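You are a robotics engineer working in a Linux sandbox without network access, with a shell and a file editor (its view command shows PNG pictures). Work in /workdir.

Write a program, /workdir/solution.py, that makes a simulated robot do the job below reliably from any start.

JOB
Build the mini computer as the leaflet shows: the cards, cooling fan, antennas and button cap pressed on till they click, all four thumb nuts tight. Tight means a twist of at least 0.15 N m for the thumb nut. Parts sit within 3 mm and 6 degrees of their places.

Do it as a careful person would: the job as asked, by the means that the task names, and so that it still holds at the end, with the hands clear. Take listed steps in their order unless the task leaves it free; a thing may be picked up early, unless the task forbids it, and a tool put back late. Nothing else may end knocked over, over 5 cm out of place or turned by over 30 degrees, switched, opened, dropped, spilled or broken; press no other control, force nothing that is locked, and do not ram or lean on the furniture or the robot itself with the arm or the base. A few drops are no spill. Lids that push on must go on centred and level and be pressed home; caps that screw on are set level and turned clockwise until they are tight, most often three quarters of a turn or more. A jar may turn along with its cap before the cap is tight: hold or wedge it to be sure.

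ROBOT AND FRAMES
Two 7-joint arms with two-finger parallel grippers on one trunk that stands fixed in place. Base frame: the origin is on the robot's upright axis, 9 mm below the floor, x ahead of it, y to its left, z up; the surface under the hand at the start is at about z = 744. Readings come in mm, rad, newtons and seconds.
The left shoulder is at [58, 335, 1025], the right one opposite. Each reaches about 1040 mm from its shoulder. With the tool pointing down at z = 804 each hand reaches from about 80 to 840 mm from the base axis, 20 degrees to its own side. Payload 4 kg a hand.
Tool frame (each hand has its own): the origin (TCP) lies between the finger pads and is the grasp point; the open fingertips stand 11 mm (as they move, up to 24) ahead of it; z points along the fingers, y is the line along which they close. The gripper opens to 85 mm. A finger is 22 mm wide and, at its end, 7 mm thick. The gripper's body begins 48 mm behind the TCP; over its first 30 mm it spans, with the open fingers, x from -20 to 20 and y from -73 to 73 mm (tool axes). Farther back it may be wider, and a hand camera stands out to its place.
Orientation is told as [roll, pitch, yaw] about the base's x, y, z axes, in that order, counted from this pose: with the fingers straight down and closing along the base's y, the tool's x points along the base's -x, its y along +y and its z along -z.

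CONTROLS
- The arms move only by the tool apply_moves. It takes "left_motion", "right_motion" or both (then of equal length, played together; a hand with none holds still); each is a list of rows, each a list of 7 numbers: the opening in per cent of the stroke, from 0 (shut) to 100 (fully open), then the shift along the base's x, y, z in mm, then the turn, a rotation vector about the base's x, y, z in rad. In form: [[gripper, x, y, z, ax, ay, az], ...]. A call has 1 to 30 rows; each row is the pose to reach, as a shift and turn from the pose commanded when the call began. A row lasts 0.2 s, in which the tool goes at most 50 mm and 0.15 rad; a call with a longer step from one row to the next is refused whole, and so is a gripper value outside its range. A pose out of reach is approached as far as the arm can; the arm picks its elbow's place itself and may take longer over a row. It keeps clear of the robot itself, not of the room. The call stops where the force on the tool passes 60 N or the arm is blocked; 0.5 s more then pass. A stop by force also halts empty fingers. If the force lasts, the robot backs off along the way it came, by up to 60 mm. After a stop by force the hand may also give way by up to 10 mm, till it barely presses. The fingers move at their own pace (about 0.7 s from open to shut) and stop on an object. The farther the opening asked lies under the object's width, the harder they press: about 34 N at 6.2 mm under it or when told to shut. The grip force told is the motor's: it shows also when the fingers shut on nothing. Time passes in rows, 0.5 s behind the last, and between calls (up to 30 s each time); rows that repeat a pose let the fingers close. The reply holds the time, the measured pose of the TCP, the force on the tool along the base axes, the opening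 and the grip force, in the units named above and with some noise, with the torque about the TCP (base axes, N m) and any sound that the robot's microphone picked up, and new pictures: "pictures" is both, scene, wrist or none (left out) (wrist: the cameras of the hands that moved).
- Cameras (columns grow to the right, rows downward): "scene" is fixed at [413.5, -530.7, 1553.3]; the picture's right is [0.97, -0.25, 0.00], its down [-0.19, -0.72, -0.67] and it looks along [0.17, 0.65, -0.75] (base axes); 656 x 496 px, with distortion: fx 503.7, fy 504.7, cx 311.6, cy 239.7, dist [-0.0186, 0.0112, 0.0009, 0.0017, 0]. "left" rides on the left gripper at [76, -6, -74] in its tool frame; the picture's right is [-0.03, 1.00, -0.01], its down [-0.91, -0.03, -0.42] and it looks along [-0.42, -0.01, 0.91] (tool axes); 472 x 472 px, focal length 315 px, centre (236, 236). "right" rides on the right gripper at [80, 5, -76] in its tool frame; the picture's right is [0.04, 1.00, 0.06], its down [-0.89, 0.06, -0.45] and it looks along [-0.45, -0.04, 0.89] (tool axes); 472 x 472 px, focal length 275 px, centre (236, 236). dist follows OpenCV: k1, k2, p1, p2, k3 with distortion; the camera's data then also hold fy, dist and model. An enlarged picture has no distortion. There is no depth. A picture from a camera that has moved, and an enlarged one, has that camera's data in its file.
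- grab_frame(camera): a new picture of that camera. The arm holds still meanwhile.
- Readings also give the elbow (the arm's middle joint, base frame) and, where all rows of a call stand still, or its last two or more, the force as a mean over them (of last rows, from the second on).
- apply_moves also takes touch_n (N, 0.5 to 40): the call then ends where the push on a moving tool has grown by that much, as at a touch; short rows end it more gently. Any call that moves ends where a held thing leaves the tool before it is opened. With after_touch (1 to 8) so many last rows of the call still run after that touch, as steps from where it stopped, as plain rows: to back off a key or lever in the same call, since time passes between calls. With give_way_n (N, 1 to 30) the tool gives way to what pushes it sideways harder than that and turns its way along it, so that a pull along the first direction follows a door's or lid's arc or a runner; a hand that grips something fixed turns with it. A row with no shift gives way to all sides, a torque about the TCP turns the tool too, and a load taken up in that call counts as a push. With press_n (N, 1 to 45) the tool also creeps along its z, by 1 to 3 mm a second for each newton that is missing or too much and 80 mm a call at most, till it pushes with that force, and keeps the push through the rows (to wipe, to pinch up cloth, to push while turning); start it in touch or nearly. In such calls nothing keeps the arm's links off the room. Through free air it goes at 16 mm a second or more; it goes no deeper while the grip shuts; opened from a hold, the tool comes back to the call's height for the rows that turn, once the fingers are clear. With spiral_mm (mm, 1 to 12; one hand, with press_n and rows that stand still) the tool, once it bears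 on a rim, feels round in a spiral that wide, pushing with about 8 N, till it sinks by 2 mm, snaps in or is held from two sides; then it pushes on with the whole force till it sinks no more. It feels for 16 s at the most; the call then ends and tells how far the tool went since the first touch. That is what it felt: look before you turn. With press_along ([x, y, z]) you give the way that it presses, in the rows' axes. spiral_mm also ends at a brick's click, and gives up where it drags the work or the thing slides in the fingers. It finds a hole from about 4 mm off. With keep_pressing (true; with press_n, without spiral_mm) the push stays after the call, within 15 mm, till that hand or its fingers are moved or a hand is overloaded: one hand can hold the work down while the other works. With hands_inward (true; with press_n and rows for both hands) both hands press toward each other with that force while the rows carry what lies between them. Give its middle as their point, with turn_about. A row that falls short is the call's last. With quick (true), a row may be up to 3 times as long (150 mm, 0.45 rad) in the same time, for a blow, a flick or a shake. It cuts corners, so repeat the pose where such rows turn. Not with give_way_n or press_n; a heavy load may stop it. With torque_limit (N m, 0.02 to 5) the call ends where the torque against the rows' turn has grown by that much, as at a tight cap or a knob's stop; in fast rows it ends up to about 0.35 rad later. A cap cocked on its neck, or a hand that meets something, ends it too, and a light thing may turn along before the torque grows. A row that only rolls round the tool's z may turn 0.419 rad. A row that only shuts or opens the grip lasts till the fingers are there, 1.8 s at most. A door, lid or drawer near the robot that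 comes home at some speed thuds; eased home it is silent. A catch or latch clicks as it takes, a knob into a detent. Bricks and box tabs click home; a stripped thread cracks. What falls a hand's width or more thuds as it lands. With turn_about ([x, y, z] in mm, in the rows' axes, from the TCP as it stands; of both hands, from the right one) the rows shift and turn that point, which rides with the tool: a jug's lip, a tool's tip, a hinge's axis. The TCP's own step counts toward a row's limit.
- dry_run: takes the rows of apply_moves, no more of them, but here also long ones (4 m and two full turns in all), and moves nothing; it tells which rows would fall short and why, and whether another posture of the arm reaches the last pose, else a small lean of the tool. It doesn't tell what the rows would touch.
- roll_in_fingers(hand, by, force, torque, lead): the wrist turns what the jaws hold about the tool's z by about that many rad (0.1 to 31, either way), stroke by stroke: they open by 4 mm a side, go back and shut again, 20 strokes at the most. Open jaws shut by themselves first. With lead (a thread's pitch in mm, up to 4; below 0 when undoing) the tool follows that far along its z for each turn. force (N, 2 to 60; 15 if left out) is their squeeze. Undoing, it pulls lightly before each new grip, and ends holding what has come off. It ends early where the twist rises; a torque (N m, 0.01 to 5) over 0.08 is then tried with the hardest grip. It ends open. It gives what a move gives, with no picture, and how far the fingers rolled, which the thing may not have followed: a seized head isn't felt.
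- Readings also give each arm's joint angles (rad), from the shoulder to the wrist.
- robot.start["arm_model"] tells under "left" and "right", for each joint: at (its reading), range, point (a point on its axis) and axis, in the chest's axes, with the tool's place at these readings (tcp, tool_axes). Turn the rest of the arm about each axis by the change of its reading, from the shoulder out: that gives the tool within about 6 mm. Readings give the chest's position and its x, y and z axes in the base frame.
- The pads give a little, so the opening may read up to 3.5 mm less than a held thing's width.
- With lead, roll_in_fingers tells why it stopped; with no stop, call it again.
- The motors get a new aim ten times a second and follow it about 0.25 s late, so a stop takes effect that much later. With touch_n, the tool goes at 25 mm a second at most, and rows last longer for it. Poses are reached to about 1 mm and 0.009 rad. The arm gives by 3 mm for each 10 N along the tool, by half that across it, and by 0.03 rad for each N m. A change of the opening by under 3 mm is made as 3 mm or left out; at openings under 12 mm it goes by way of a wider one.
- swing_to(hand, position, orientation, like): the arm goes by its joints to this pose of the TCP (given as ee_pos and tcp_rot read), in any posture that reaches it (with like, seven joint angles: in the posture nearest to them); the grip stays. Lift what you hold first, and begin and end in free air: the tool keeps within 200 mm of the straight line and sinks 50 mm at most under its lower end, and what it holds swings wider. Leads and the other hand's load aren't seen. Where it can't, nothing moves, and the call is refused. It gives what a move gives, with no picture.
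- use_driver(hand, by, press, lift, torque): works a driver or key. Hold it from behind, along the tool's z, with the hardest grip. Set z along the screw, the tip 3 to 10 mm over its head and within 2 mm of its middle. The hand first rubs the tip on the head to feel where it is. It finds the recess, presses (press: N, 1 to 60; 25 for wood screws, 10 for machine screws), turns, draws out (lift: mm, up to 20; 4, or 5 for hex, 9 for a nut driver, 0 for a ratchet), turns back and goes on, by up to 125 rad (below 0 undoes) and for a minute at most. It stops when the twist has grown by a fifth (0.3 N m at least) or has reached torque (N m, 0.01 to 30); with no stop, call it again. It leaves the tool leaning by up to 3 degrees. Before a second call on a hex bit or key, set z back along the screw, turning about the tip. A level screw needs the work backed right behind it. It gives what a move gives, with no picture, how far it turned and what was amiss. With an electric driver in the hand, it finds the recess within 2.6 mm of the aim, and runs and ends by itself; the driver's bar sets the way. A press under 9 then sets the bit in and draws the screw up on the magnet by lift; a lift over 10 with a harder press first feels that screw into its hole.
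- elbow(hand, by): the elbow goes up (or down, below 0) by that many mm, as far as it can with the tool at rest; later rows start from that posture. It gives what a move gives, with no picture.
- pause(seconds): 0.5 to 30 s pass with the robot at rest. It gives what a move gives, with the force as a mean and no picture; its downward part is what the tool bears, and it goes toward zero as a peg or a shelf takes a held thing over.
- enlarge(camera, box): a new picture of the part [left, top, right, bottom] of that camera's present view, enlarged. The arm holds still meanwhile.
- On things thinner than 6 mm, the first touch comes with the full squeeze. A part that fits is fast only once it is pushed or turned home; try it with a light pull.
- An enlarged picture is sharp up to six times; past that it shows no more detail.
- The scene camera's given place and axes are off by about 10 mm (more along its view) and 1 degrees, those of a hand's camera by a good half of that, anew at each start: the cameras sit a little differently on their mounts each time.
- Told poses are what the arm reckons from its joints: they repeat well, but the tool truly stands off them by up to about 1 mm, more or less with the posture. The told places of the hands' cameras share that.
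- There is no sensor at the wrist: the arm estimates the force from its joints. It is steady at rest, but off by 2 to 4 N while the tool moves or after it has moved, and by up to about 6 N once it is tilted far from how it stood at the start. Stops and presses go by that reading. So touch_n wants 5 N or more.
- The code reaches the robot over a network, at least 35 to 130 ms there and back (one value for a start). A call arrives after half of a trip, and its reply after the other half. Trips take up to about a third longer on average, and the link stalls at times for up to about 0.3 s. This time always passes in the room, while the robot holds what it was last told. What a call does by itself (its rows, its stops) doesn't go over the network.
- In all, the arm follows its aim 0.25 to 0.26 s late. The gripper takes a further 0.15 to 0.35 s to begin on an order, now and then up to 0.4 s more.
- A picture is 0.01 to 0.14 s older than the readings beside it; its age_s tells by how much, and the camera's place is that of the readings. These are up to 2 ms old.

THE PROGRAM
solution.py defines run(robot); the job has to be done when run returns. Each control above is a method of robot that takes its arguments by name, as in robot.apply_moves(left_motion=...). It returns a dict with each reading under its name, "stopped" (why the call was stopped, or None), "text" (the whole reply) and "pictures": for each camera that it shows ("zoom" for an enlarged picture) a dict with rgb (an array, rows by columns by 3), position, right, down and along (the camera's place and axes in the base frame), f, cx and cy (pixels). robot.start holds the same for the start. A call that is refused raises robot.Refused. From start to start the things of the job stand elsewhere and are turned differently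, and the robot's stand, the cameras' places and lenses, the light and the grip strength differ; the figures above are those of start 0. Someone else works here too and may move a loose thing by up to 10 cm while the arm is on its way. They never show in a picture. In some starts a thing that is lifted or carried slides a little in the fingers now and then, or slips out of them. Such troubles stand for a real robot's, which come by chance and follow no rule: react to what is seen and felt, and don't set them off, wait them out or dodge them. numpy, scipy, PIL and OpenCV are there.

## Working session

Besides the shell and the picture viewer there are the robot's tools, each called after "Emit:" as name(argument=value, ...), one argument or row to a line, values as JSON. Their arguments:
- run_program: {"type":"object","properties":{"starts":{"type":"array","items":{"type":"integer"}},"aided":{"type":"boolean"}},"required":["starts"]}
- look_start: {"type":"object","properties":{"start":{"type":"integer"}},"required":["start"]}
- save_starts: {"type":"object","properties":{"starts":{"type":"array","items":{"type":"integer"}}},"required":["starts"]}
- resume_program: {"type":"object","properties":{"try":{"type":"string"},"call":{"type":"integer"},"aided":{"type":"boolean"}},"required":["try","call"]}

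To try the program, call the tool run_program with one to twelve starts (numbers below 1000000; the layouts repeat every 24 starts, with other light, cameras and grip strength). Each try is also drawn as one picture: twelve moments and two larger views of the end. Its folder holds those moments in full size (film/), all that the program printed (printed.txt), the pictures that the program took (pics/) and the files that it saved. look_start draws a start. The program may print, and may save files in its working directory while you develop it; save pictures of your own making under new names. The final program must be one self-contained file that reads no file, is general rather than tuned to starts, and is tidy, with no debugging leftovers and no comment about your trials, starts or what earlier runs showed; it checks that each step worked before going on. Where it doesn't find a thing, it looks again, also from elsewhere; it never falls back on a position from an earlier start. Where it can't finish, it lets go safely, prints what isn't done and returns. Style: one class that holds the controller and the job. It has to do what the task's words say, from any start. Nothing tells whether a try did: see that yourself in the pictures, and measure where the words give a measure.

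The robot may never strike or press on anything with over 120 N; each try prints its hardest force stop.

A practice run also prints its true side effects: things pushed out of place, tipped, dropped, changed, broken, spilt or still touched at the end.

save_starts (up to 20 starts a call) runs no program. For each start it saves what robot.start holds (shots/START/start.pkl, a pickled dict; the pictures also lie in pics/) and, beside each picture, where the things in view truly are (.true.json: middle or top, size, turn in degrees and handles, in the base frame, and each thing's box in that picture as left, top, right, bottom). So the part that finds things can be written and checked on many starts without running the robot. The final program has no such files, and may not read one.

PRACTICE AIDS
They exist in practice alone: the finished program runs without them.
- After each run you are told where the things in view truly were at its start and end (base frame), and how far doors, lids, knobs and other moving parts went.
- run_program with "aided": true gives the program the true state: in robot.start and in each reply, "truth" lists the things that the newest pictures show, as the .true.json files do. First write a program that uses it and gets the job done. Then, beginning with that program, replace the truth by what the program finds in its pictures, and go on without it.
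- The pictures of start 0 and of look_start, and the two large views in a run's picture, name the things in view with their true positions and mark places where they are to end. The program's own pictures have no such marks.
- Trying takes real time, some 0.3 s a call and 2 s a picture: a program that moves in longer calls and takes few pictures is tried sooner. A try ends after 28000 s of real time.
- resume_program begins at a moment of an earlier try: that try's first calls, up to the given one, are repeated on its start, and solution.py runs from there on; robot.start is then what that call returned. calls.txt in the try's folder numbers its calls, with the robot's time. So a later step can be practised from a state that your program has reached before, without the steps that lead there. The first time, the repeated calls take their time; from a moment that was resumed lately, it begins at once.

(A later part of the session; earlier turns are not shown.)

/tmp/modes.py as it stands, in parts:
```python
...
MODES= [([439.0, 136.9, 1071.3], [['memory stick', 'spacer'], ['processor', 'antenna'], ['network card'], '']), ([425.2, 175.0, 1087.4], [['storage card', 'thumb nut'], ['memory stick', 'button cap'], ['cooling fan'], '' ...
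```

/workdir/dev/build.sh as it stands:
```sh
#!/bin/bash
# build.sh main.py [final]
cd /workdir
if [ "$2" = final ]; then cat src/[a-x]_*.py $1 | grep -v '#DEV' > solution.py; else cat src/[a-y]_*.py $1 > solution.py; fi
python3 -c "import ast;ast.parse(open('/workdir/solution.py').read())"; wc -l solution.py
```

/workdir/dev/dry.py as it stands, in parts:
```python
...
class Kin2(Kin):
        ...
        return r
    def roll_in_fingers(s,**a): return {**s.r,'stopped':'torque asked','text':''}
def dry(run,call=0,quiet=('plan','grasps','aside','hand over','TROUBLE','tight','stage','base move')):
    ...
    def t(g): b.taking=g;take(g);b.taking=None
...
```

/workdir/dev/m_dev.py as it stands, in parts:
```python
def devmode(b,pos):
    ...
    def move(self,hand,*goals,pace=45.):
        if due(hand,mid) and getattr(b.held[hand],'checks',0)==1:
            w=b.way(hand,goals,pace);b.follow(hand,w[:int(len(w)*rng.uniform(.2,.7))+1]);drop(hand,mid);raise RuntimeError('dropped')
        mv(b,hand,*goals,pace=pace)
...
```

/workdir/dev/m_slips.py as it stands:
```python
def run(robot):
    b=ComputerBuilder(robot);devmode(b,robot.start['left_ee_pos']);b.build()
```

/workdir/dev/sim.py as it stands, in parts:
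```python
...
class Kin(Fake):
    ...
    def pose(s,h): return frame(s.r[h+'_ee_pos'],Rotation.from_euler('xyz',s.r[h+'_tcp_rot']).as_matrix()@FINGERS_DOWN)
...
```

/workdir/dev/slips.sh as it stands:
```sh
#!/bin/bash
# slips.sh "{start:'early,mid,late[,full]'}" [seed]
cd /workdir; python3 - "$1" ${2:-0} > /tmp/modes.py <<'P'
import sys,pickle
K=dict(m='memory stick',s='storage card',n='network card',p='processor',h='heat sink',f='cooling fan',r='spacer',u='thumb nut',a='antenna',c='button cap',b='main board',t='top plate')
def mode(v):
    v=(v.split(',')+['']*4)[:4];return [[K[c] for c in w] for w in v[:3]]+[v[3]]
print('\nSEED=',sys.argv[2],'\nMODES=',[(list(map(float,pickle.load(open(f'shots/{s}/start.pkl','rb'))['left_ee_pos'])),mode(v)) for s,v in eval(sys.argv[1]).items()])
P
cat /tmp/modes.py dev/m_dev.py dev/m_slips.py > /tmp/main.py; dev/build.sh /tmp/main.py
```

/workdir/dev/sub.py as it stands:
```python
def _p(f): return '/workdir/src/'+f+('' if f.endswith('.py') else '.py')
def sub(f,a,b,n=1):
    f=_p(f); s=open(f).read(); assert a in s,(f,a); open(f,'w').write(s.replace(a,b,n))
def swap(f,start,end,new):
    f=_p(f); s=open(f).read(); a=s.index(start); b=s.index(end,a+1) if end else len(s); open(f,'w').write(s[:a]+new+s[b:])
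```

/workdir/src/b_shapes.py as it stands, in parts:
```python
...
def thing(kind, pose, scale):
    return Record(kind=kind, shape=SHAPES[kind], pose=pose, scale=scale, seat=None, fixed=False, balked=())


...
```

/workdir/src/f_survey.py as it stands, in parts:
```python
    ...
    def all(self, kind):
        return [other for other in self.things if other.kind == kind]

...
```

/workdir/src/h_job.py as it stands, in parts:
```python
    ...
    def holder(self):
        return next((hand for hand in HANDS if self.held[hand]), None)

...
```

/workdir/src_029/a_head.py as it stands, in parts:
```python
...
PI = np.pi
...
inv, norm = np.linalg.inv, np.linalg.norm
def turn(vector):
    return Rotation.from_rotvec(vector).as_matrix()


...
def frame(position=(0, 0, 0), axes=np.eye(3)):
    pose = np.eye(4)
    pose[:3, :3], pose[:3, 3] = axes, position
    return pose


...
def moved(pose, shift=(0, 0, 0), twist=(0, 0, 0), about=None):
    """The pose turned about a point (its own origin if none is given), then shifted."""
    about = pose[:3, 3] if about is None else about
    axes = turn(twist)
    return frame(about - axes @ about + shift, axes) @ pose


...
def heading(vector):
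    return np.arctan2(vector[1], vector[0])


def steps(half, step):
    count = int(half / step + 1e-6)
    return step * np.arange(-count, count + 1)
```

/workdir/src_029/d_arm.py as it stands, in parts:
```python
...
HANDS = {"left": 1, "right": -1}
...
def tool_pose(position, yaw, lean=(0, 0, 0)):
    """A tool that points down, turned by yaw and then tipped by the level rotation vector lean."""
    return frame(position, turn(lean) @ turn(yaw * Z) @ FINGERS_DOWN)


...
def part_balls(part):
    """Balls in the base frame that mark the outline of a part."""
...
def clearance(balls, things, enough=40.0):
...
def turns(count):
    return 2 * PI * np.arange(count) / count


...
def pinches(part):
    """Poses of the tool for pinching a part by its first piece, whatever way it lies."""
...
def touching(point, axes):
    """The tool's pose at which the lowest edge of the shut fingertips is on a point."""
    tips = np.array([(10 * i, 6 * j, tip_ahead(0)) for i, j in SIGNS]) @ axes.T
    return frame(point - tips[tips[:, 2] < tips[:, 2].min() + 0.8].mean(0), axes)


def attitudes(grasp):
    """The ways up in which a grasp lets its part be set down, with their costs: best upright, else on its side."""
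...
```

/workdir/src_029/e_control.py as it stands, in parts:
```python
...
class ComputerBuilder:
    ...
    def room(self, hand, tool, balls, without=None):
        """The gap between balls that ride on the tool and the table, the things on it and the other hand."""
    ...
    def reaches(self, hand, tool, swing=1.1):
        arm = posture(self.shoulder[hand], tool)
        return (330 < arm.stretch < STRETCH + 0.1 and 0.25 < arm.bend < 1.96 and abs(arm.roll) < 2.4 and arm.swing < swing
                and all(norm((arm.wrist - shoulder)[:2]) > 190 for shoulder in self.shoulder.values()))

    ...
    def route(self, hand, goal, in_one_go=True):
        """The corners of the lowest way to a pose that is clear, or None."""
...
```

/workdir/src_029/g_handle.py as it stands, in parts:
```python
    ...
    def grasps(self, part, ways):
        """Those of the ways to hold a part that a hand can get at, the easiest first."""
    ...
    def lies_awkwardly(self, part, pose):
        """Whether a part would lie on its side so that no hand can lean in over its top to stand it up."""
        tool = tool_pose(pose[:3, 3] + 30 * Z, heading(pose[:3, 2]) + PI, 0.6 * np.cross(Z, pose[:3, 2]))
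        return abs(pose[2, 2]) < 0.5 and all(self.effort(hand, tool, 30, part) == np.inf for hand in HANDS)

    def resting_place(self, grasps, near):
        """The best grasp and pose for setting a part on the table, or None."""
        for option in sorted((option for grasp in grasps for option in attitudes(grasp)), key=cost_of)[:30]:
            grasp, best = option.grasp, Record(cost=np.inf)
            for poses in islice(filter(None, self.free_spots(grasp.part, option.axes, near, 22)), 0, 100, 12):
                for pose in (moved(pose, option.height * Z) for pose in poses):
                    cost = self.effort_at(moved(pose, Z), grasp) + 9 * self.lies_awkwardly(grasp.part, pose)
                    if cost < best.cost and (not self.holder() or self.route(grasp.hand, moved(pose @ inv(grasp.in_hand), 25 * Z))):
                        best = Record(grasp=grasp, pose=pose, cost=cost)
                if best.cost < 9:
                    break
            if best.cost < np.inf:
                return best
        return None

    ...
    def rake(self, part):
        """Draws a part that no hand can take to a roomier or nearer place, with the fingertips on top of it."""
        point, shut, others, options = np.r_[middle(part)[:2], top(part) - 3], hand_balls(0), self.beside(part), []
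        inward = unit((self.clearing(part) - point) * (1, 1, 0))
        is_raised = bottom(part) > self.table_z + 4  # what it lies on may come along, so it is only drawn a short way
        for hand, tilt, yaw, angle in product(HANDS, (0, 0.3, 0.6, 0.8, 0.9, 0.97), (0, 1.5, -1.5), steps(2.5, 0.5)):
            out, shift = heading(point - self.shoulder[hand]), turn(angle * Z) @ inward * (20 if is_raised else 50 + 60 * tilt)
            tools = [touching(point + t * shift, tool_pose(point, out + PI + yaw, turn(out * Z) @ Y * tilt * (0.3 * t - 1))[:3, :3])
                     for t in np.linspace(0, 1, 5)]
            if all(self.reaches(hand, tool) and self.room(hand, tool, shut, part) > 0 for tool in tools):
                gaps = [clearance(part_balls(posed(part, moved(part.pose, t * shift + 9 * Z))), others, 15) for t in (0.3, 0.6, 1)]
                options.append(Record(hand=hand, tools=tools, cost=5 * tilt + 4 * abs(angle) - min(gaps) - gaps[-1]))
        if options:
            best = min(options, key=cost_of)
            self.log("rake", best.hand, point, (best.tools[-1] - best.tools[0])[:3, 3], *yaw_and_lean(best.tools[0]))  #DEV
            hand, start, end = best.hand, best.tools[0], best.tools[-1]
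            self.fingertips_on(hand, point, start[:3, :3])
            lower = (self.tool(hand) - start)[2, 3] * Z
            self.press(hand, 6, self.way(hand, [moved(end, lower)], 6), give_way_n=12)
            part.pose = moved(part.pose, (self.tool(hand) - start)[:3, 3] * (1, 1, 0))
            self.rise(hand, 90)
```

```bash
cd /workdir/dev; grep -v '^ok.*[0-9]s plan0 asid\( plan0 asid\)\? plan2$' /tmp/t3a.txt | cut -c1-120; cat t3.py | sed -n 4,18p | cut -c1-80 >/dev/null; cat > t.py <<'E'
# how far can a hand lean in over a lying rod's top, by direction, at some places
from dry import *
b=dry('025_start13',0,());b.things=[t for t in b.things if t.kind in('walls','leaflet')]
for place in ((450,87),(520,0),(400,-100),(620,100),(520,220)):
    row=[]
    for a in turns(12):
        p=thing('antenna',frame((*place,b.table_z+6),turn(a*Z)@turn(PI/2*Y)),.95)
        g=b.grasps(p,list(pinches(p)));t=max((np.arcsin(-x.in_hand[2,2]) for x in g),default=-9)
        row.append(f"{t:.2f}{'*' if b.lies_awkwardly(p,p.pose) else ' '}")
    print(place,*row)
E
timeout 500 python3 -u t.py
```

```text
FAIL 0 ante 8 [541. 220.] 4s TROU:neither hand can take the ante TROU:neither hand can take the ante TROU:neither hand c
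ok 2 ante 204 [ 497. -400.] 17s plan0 TROU:there is no place to set the a asid plan2
(450, 87) 0.79  0.79  0.79  0.26* 0.26* 0.79  0.52* 0.52* 0.79  0.79  0.79  1.05 
(520, 0) 0.52  0.79  0.79  0.52  0.52  0.79  0.26* 0.79  1.05  0.52  0.79  0.79 
(400, -100) 0.79  0.79  0.79  0.79  0.79  0.26* 0.52* 0.52  1.05  0.52  0.79  0.79 
(620, 100) 0.26* 0.52  1.05  0.79  0.26* 0.52* 0.52  0.52  1.05  0.79  0.79  0.26*
(520, 220) 0.52  0.79  0.79  0.52  0.26* 0.00* 0.00* 0.52  0.79  0.79  1.05  0.79 
```

```bash
cd /workdir/dev; cat > e.py <<'E'
from sub import *
sub('g_handle','0.6 * np.cross(Z, pose[:3, 2]))','0.85 * np.cross(Z, pose[:3, 2]))')
swap('g_handle','''        for hand, tilt, yaw, angle in product(HANDS, (0, 0.3, 0.6''','''        if options:
''','''        leans = [*product((0, 0.6, 0.8, 0.9, 0.97), [0]), *product([0.35], turns(8))]
        for hand, (tilt, side), angle in product(HANDS, leans, steps(2.5, 0.5)):
            out, shift = heading(point - self.shoulder[hand]), turn(angle * Z) @ inward * (20 if is_raised else 50 + 60 * tilt)
            lean = turn((out + side) * Z) @ Y * tilt
            for yaw in out + PI + np.array(sorted(steps(1.6, 0.4), key=abs)):
                tools = [touching(point + t * shift, tool_pose(point, yaw, (0.3 * t - 1) * lean)[:3, :3])
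                         for t in np.linspace(0, 1, 5)]
                if all(self.reaches(hand, tool) and self.room(hand, tool, shut, part) > 0 for tool in tools):
                    gaps = [clearance(part_balls(part) + (*t * shift + 9 * Z, 0), others, 15) for t in (0.3, 0.6, 1)]
                    options.append(Record(hand=hand, tools=tools, cost=5 * tilt + 4 * abs(angle) - min(gaps) - gaps[-1]))
                    break
''')
E
python3 e.py; sed -i 's/^    def roll_in_fingers/    def swing_to(s,**a): raise RuntimeError("swing")\n    def roll_in_fingers/' dry.py; cat sim.py | cut -c1-220; timeout 570 python3 -u t3.py antenna 15 > /tmp/t3a.txt 2>&1; cut -c1-170 /tmp/t3a.txt | awk '{$2="";$3="";$4="";print}' | sed 's/\[.*\] [0-9]*s//' | sort | uniq -c | sort -rn | head -20
```

```text
# kinematic stand-in for the robot: moves are perfect, no pictures
from state import *
class Kin(Fake):
    class Refused(Exception): pass
    def __init__(s,n):
        super().__init__(n); s.r={k:v for k,v in s.start.items() if k!='pictures'}; s.arm={h:arm_model(s.start,h) for h in HANDS}; s.n=0
    def pose(s,h): return frame(s.r[h+'_ee_pos'],Rotation.from_euler('xyz',s.r[h+'_tcp_rot']).as_matrix()@FINGERS_DOWN)
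    def apply_moves(s,**a):
        for h in HANDS:
            if h+'_motion' in a:
                o=s.pose(h);P=[moved(o,r[1:4],r[4:]) for r in a[h+'_motion']]
                for p,l in zip(P,[o]+P): assert norm((p-l)[:3,3])<50 and norm(turn_of(p@inv(l)))<.15
                Q=[moved(l,t*(p-l)[:3,3],t*turn_of(p@inv(l))) for p,l in zip(P,[o]+P) for t in (.5,1)]
                q,e=rehearse(s.arm[h],np.array(s.r[h+'_joint angles']),Q)
                s.r={**s.r,h+'_ee_pos':P[-1][:3,3],h+'_tcp_rot':Rotation.from_matrix(P[-1][:3,:3]@FINGERS_DOWN).as_euler('xyz'),h+'_joint angles':q[-1],h+'_elbow':e[-1],h+'_grip_width':a[h+'_motion'][-1][0]*.85}
        return {**s.r,'stopped':None,'text':''}
    def elbow(s,hand,by):
        q=np.array(s.r[hand+'_joint angles']);p=s.pose(hand);z=s.r[hand+'_elbow']
        for it in range(30):
            c=[rehearse(s.arm[hand],q+d*np.array([1,0,1,0,0,0,0]),[p]*3) for d in(.05,-.05)];c=max(c,key=lambda c:c[1][-1][2])
            if c[1][-1][2]<z[2]+.3: break
            q,z=c[0][-1],c[1][-1]
        s.r={**s.r,hand+'_joint angles':q,hand+'_elbow':z};s.n+=1
        return {**s.r,'stopped':None,'text':''}
ComputerBuilder.trace=lambda *a:0
ComputerBuilder.snapshot=lambda *a:0
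if __name__=='__main__':
  for run in ['019_start9','019_start4','019_start11','019_start16','015_start21','015_start3','015_start2','015_start8','009_start1','009_start7','009_start10']:
    V=views_of(run)[:8];b=ComputerBuilder(Kin(int(run.split('start')[1])));it=iter(V);got=[]
    b.log=lambda *a:print('  ',*a) if 'arm' in a[0] else 0
    b.picture=lambda h,*a:next(it,None) or got.append((h[0],np.round(b.reading[h+'_joint angles'][6],1)))
    adjust=lambda *a:0;adjust.info=0;import lib;lib.adjust=adjust
    b.take_stock=lambda v:0
    b.survey();print(run,' '.join(f'{h}{q}' for h,q in got),b.robot.n)
     23 ok     plan0 asid plan0 asid plan2
     22 ok     plan0 asid plan2
      1 ok     rake TROU:neither hand can take the ante plan0 asid plan2
      1 ok     plan0 asid plan0 asid plan0 asid plan2
      1 ok     plan0 TROU:there is no place to set the a asid plan2
```

```bash
cd /workdir/dev; grep 'plan0 asid plan0 asid plan0\|no place' /tmp/t3a.txt | cut -c1-100; sed -e 's/^J=.*/J=eval(sys.argv[1])/' -e "s/b.done=0;out=\[\];b.log=.*/b.done=0;out=[];b.log=lambda *a:print(seed,*[np.round(x,2) if isinstance(x,(float,np.ndarray,list)) else x for x in a]) if a[0] in('aside','TROUBLE','plan','grasps','stage') else 0;ro=b.route;b.route=lambda *a,**k:ro(*a,**k) or print(seed,'noroute',bool(ro(*a[:2],in_one_go=False)))/" t3.py > t3v.py; timeout 500 python3 -u t3v.py "[('025_start%d'%(s//100),'antenna',s) for s in (204,$(grep 'plan0 asid plan0 asid plan0' /tmp/t3a.txt | awk '{print $4}'))]" | sort -s -k1,1 | uniq -c | cut -c1-150 | head -40
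```

```text
ok 2 ante 204 [ 497. -400.] 19s plan0 TROU:there is no place to set the a asid plan2
ok 2 ante 214 [438. 318.] 9s plan0 asid plan0 asid plan0 asid plan2
      1 204 grasps 45
      1 204 plan right 0 6.8 [ 496.65 -399.98  740.33] -3.07 [-0.06  0.78  0.  ] 11.54
     35 204 noroute True
      1 204 TROUBLE there is no place to set the antenna down
      1 204 aside [520.   220.   734.56] [0. 0. 1.] -1.05 [ 0.68  0.39 -0.  ]
      1 204 plan left 2 0.08 [520.   220.   734.56] 2.88 [0. 0. 0.] 8.58
      1 214 grasps 51
      1 214 plan left 0 3.14 [438.45 317.54 740.33] -2.48 [0. 0. 0.] 11.54
      1 214 aside [529.91 256.98 740.33] [-0.26 -0.97  0.  ] -1.83 [0. 0. 0.]
      1 214 grasps 150
      1 214 plan left 0 5.47 [529.91 256.98 740.33] 1.31 [ 0.51 -0.14  0.  ] 11.54
      2 214 noroute True
      1 214 aside [483.02 229.91 740.33] [ 0.97 -0.26  0.  ] 2.88 [ 0.14  0.51 -0.  ]
      1 214 grasps 77
      1 214 plan left 0 6.79 [483.02 229.91 740.33] 2.88 [ 0.2   0.76 -0.  ] 11.54
      1 214 noroute True
      1 214 aside [600.   220.   734.56] [0. 0. 1.] -1.83 [ 0.76 -0.2   0.  ]
      1 214 plan left 2 0.09 [600.   220.   734.56] 2.88 [0. 0. 0.] 8.58
      1 ok 2 ante 204 [ 497. -400.] 25s 
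      1 ok 2 ante 214 [438. 318.] 9s 
```

```bash
cd /workdir/dev; cat > e.py <<'E'
from sub import *
sub('g_handle','''                    if cost < best.cost and (not self.holder() or self.route(grasp.hand, moved(pose @ inv(grasp.in_hand), 25 * Z))):
''','''                    over = moved(pose @ inv(grasp.in_hand), 25 * Z)
                    if cost < best.cost and (not self.holder() or self.route(grasp.hand, over, self.attempt % 2)):
''')
E
python3 e.py; timeout 575 python3 -u t3.py antenna 15 > /tmp/t3a.txt 2>&1; cut -c1-170 /tmp/t3a.txt | awk '{$2="";$3="";$4="";print}' | sed 's/\[.*\] [0-9]*s//' | sort | uniq -c | sort -rn | head -20
```

```text
     24 ok     plan0 asid plan2
     23 ok     plan0 asid plan0 asid plan2
      1 ok     rake TROU:neither hand can take the ante plan0 asid plan2
```

```bash
cd /workdir/dev; timeout 575 python3 -u t3.py 'button cap,cooling fan,heat sink,spacer,thumb nut' 8 > /tmp/t3b.txt 2>&1; cut -c1-170 /tmp/t3b.txt | awk '{$2="";$4="";print}' | sed 's/\[.*\] [0-9]*s//' | sort | uniq -c | sort -k3,3 | head -30
```

```text
      7 ok  butt   plan0 asid plan2
     13 ok  butt   plan0 asid plan0 asid plan2
      1 ok  cool   plan2
     19 ok  cool   plan0 hand
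      1 ok  heat   plan2
      2 ok  heat   plan0 hand TROU:there is no clear way for the
     17 ok  heat   plan0 hand
      1 FAIL  spac   plan0 asid rake TROU:neither hand can take the spac rake TROU:neither hand can take the spac rake TROU:neither hand can take the spac r
      5 ok  spac   plan0 asid plan0 asid plan2
     14 ok  spac   plan0 asid plan2
      2 ok  thum   plan0 asid plan0 asid plan2
     18 ok  thum   plan0 asid plan2
```

```bash
cd /workdir/dev; grep 'FAIL\|TROU' /tmp/t3b.txt | cut -c1-60; s=$(grep FAIL /tmp/t3b.txt | awk '{print $4}'); h=$(grep 'heat.*TROU' /tmp/t3b.txt | head -1| awk '{print $4}'); sed -i "s/'grasps','stage')/'grasps','stage','hand over','rake')/" t3v.py; timeout 500 python3 -u t3v.py "[('025_start%d'%($s//100),'spacer',$s),('025_start%d'%($h//100),'heat sink',$h)]" | sort -s -k1,1 | uniq -c | cut -c1-150 | head -40
```

```text
ok 2 heat 206 [ 799. -176.] 5s plan0 hand TROU:there is no c
ok 2 heat 207 [756.  39.] 5s plan0 hand TROU:there is no cle
FAIL 11 spac 1107 [686. 260.] 124s plan0 asid rake TROU:neit
      1 1107 grasps 235
      1 1107 plan left 0 3.23 [686.04 259.52 743.56] 2.89 [0. 0. 0.] 14.25
      1 1107 aside [ 488.29 -219.72  743.56] [ 0.5  -0.87  0.  ] 2.09 [0. 0. 0.]
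      1 1107 grasps 316
      1 1107 rake left [ 500.   -240.    747.68] [0. 0. 0.] 2.22 [0. 0. 0.]
      1 1107 TROUBLE neither hand can take the spacer
      1 1107 grasps 316
      1 1107 rake left [ 500.   -240.    747.68] [0. 0. 0.] 2.22 [0. 0. 0.]
      1 1107 TROUBLE neither hand can take the spacer
      1 1107 grasps 316
      1 1107 rake left [ 500.   -240.    747.68] [0. 0. 0.] 2.22 [0. 0. 0.]
      1 1107 TROUBLE neither hand can take the spacer
      1 1107 grasps 316
      1 1107 rake left [ 500.   -240.    747.68] [0. 0. 0.] 2.22 [0. 0. 0.]
      1 1107 TROUBLE neither hand can take the spacer
      1 206 grasps 97
      1 206 plan right 0 3.8 [ 798.89 -176.43  758.4 ] -1.82 [ 0.25 -0.06  0.  ] 19.07
      1 206 hand over [452.   -96.   884.56] [11.19 31.7 ]
     11 206 noroute False
      1 206 TROUBLE there is no clear way for the hand
      1 FAIL 11 spac 1107 [686. 260.] 127s 
      1 ok 2 heat 206 [ 799. -176.] 8s 
```

```bash
cd /workdir/dev; cat > e.py <<'E'
from sub import *
sub('g_handle','''        for option in sorted((option for grasp in grasps for option in attitudes(grasp)), key=cost_of)[:30]:
''','''        options = {}  # the best one for each way that a hand leans
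        for option in sorted((option for grasp in grasps for option in attitudes(grasp)), key=cost_of):
            options.setdefault((option.grasp.hand, *np.round(option.grasp.in_hand[:3, :3] @ option.axes[2], 1)), option)
        for option in options.values():
''')
E
python3 e.py; timeout 575 python3 -u t3.py 'button cap,spacer,thumb nut' 8 > /tmp/t3b.txt 2>&1; cut -c1-170 /tmp/t3b.txt | awk '{$2="";$4="";print}' | sed 's/\[.*\] [0-9]*s//' | sort | uniq -c | sort -k3,3 | head -30; grep -o ' [0-9]*s ' /tmp/t3b.txt | sort -n | tail -3
```

```text
      7 ok  butt   plan0 asid plan2
     13 ok  butt   plan0 asid plan0 asid plan2
      1 ok  spac   plan0 asid plan0 asid plan0 asid plan2
      5 ok  spac   plan0 asid plan0 asid plan2
     14 ok  spac   plan0 asid plan2
      2 ok  thum   plan0 asid plan0 asid plan2
     18 ok  thum   plan0 asid plan2
 8s 
 8s 
 10s 
```

Emit:
save_starts(
  starts=[265,267,269,271,273,275,276,278,280,282,284,286],
)

```text
shots/265: start.pkl, pics/000_scene.true.json, pics/000_right.true.json, pics/000_left.true.json
shots/267: start.pkl, pics/000_scene.true.json, pics/000_right.true.json, pics/000_left.true.json
shots/269: start.pkl, pics/000_scene.true.json, pics/000_right.true.json, pics/000_left.true.json
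shots/271: start.pkl, pics/000_scene.true.json, pics/000_right.true.json, pics/000_left.true.json
shots/273: start.pkl, pics/000_scene.true.json, pics/000_right.true.json, pics/000_left.true.json
shots/275: start.pkl, pics/000_scene.true.json, pics/000_right.true.json, pics/000_left.true.json
shots/276: start.pkl, pics/000_scene.true.json, pics/000_right.true.json, pics/000_left.true.json
shots/278: start.pkl, pics/000_scene.true.json, pics/000_right.true.json, pics/000_left.true.json
shots/280: start.pkl, pics/000_scene.true.json, pics/000_right.true.json, pics/000_left.true.json
shots/282: start.pkl, pics/000_scene.true.json, pics/000_right.true.json, pics/000_left.true.json
shots/284: start.pkl, pics/000_scene.true.json, pics/000_right.true.json, pics/000_left.true.json
shots/286: start.pkl, pics/000_scene.true.json, pics/000_right.true.json, pics/000_left.true.json
```

```bash
cd /workdir; sed -i "s/K=dict(/K=dict(B='base plate',/" dev/slips.sh; sed -i 's/w\[:int(len(w)\*rng.uniform(.2,.7))+1\]/w[:int(rng.integers(4,13))]/' dev/m_dev.py; dev/slips.sh "{265:',pmna',267:',pshc',269:',uuuu,,full',271:',mmfa',273:',pnsc',275:',bmhaa',276:',pnta',278:',Bsfc',280:',pmsh',282:',Bnmac',284:',Bpsfa',286:',mnhrc'}" 3; python3 - <<'E'
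exec(open('/tmp/modes.py').read())
import numpy as np
P=np.array([m[0] for m in MODES]);D=np.linalg.norm(P[:,None]-P,axis=2)+99*np.eye(12);print(D.min())
E
rm -rf src_030; cp -r src src_030
```

```text
2066 solution.py
11.769027147559775
```

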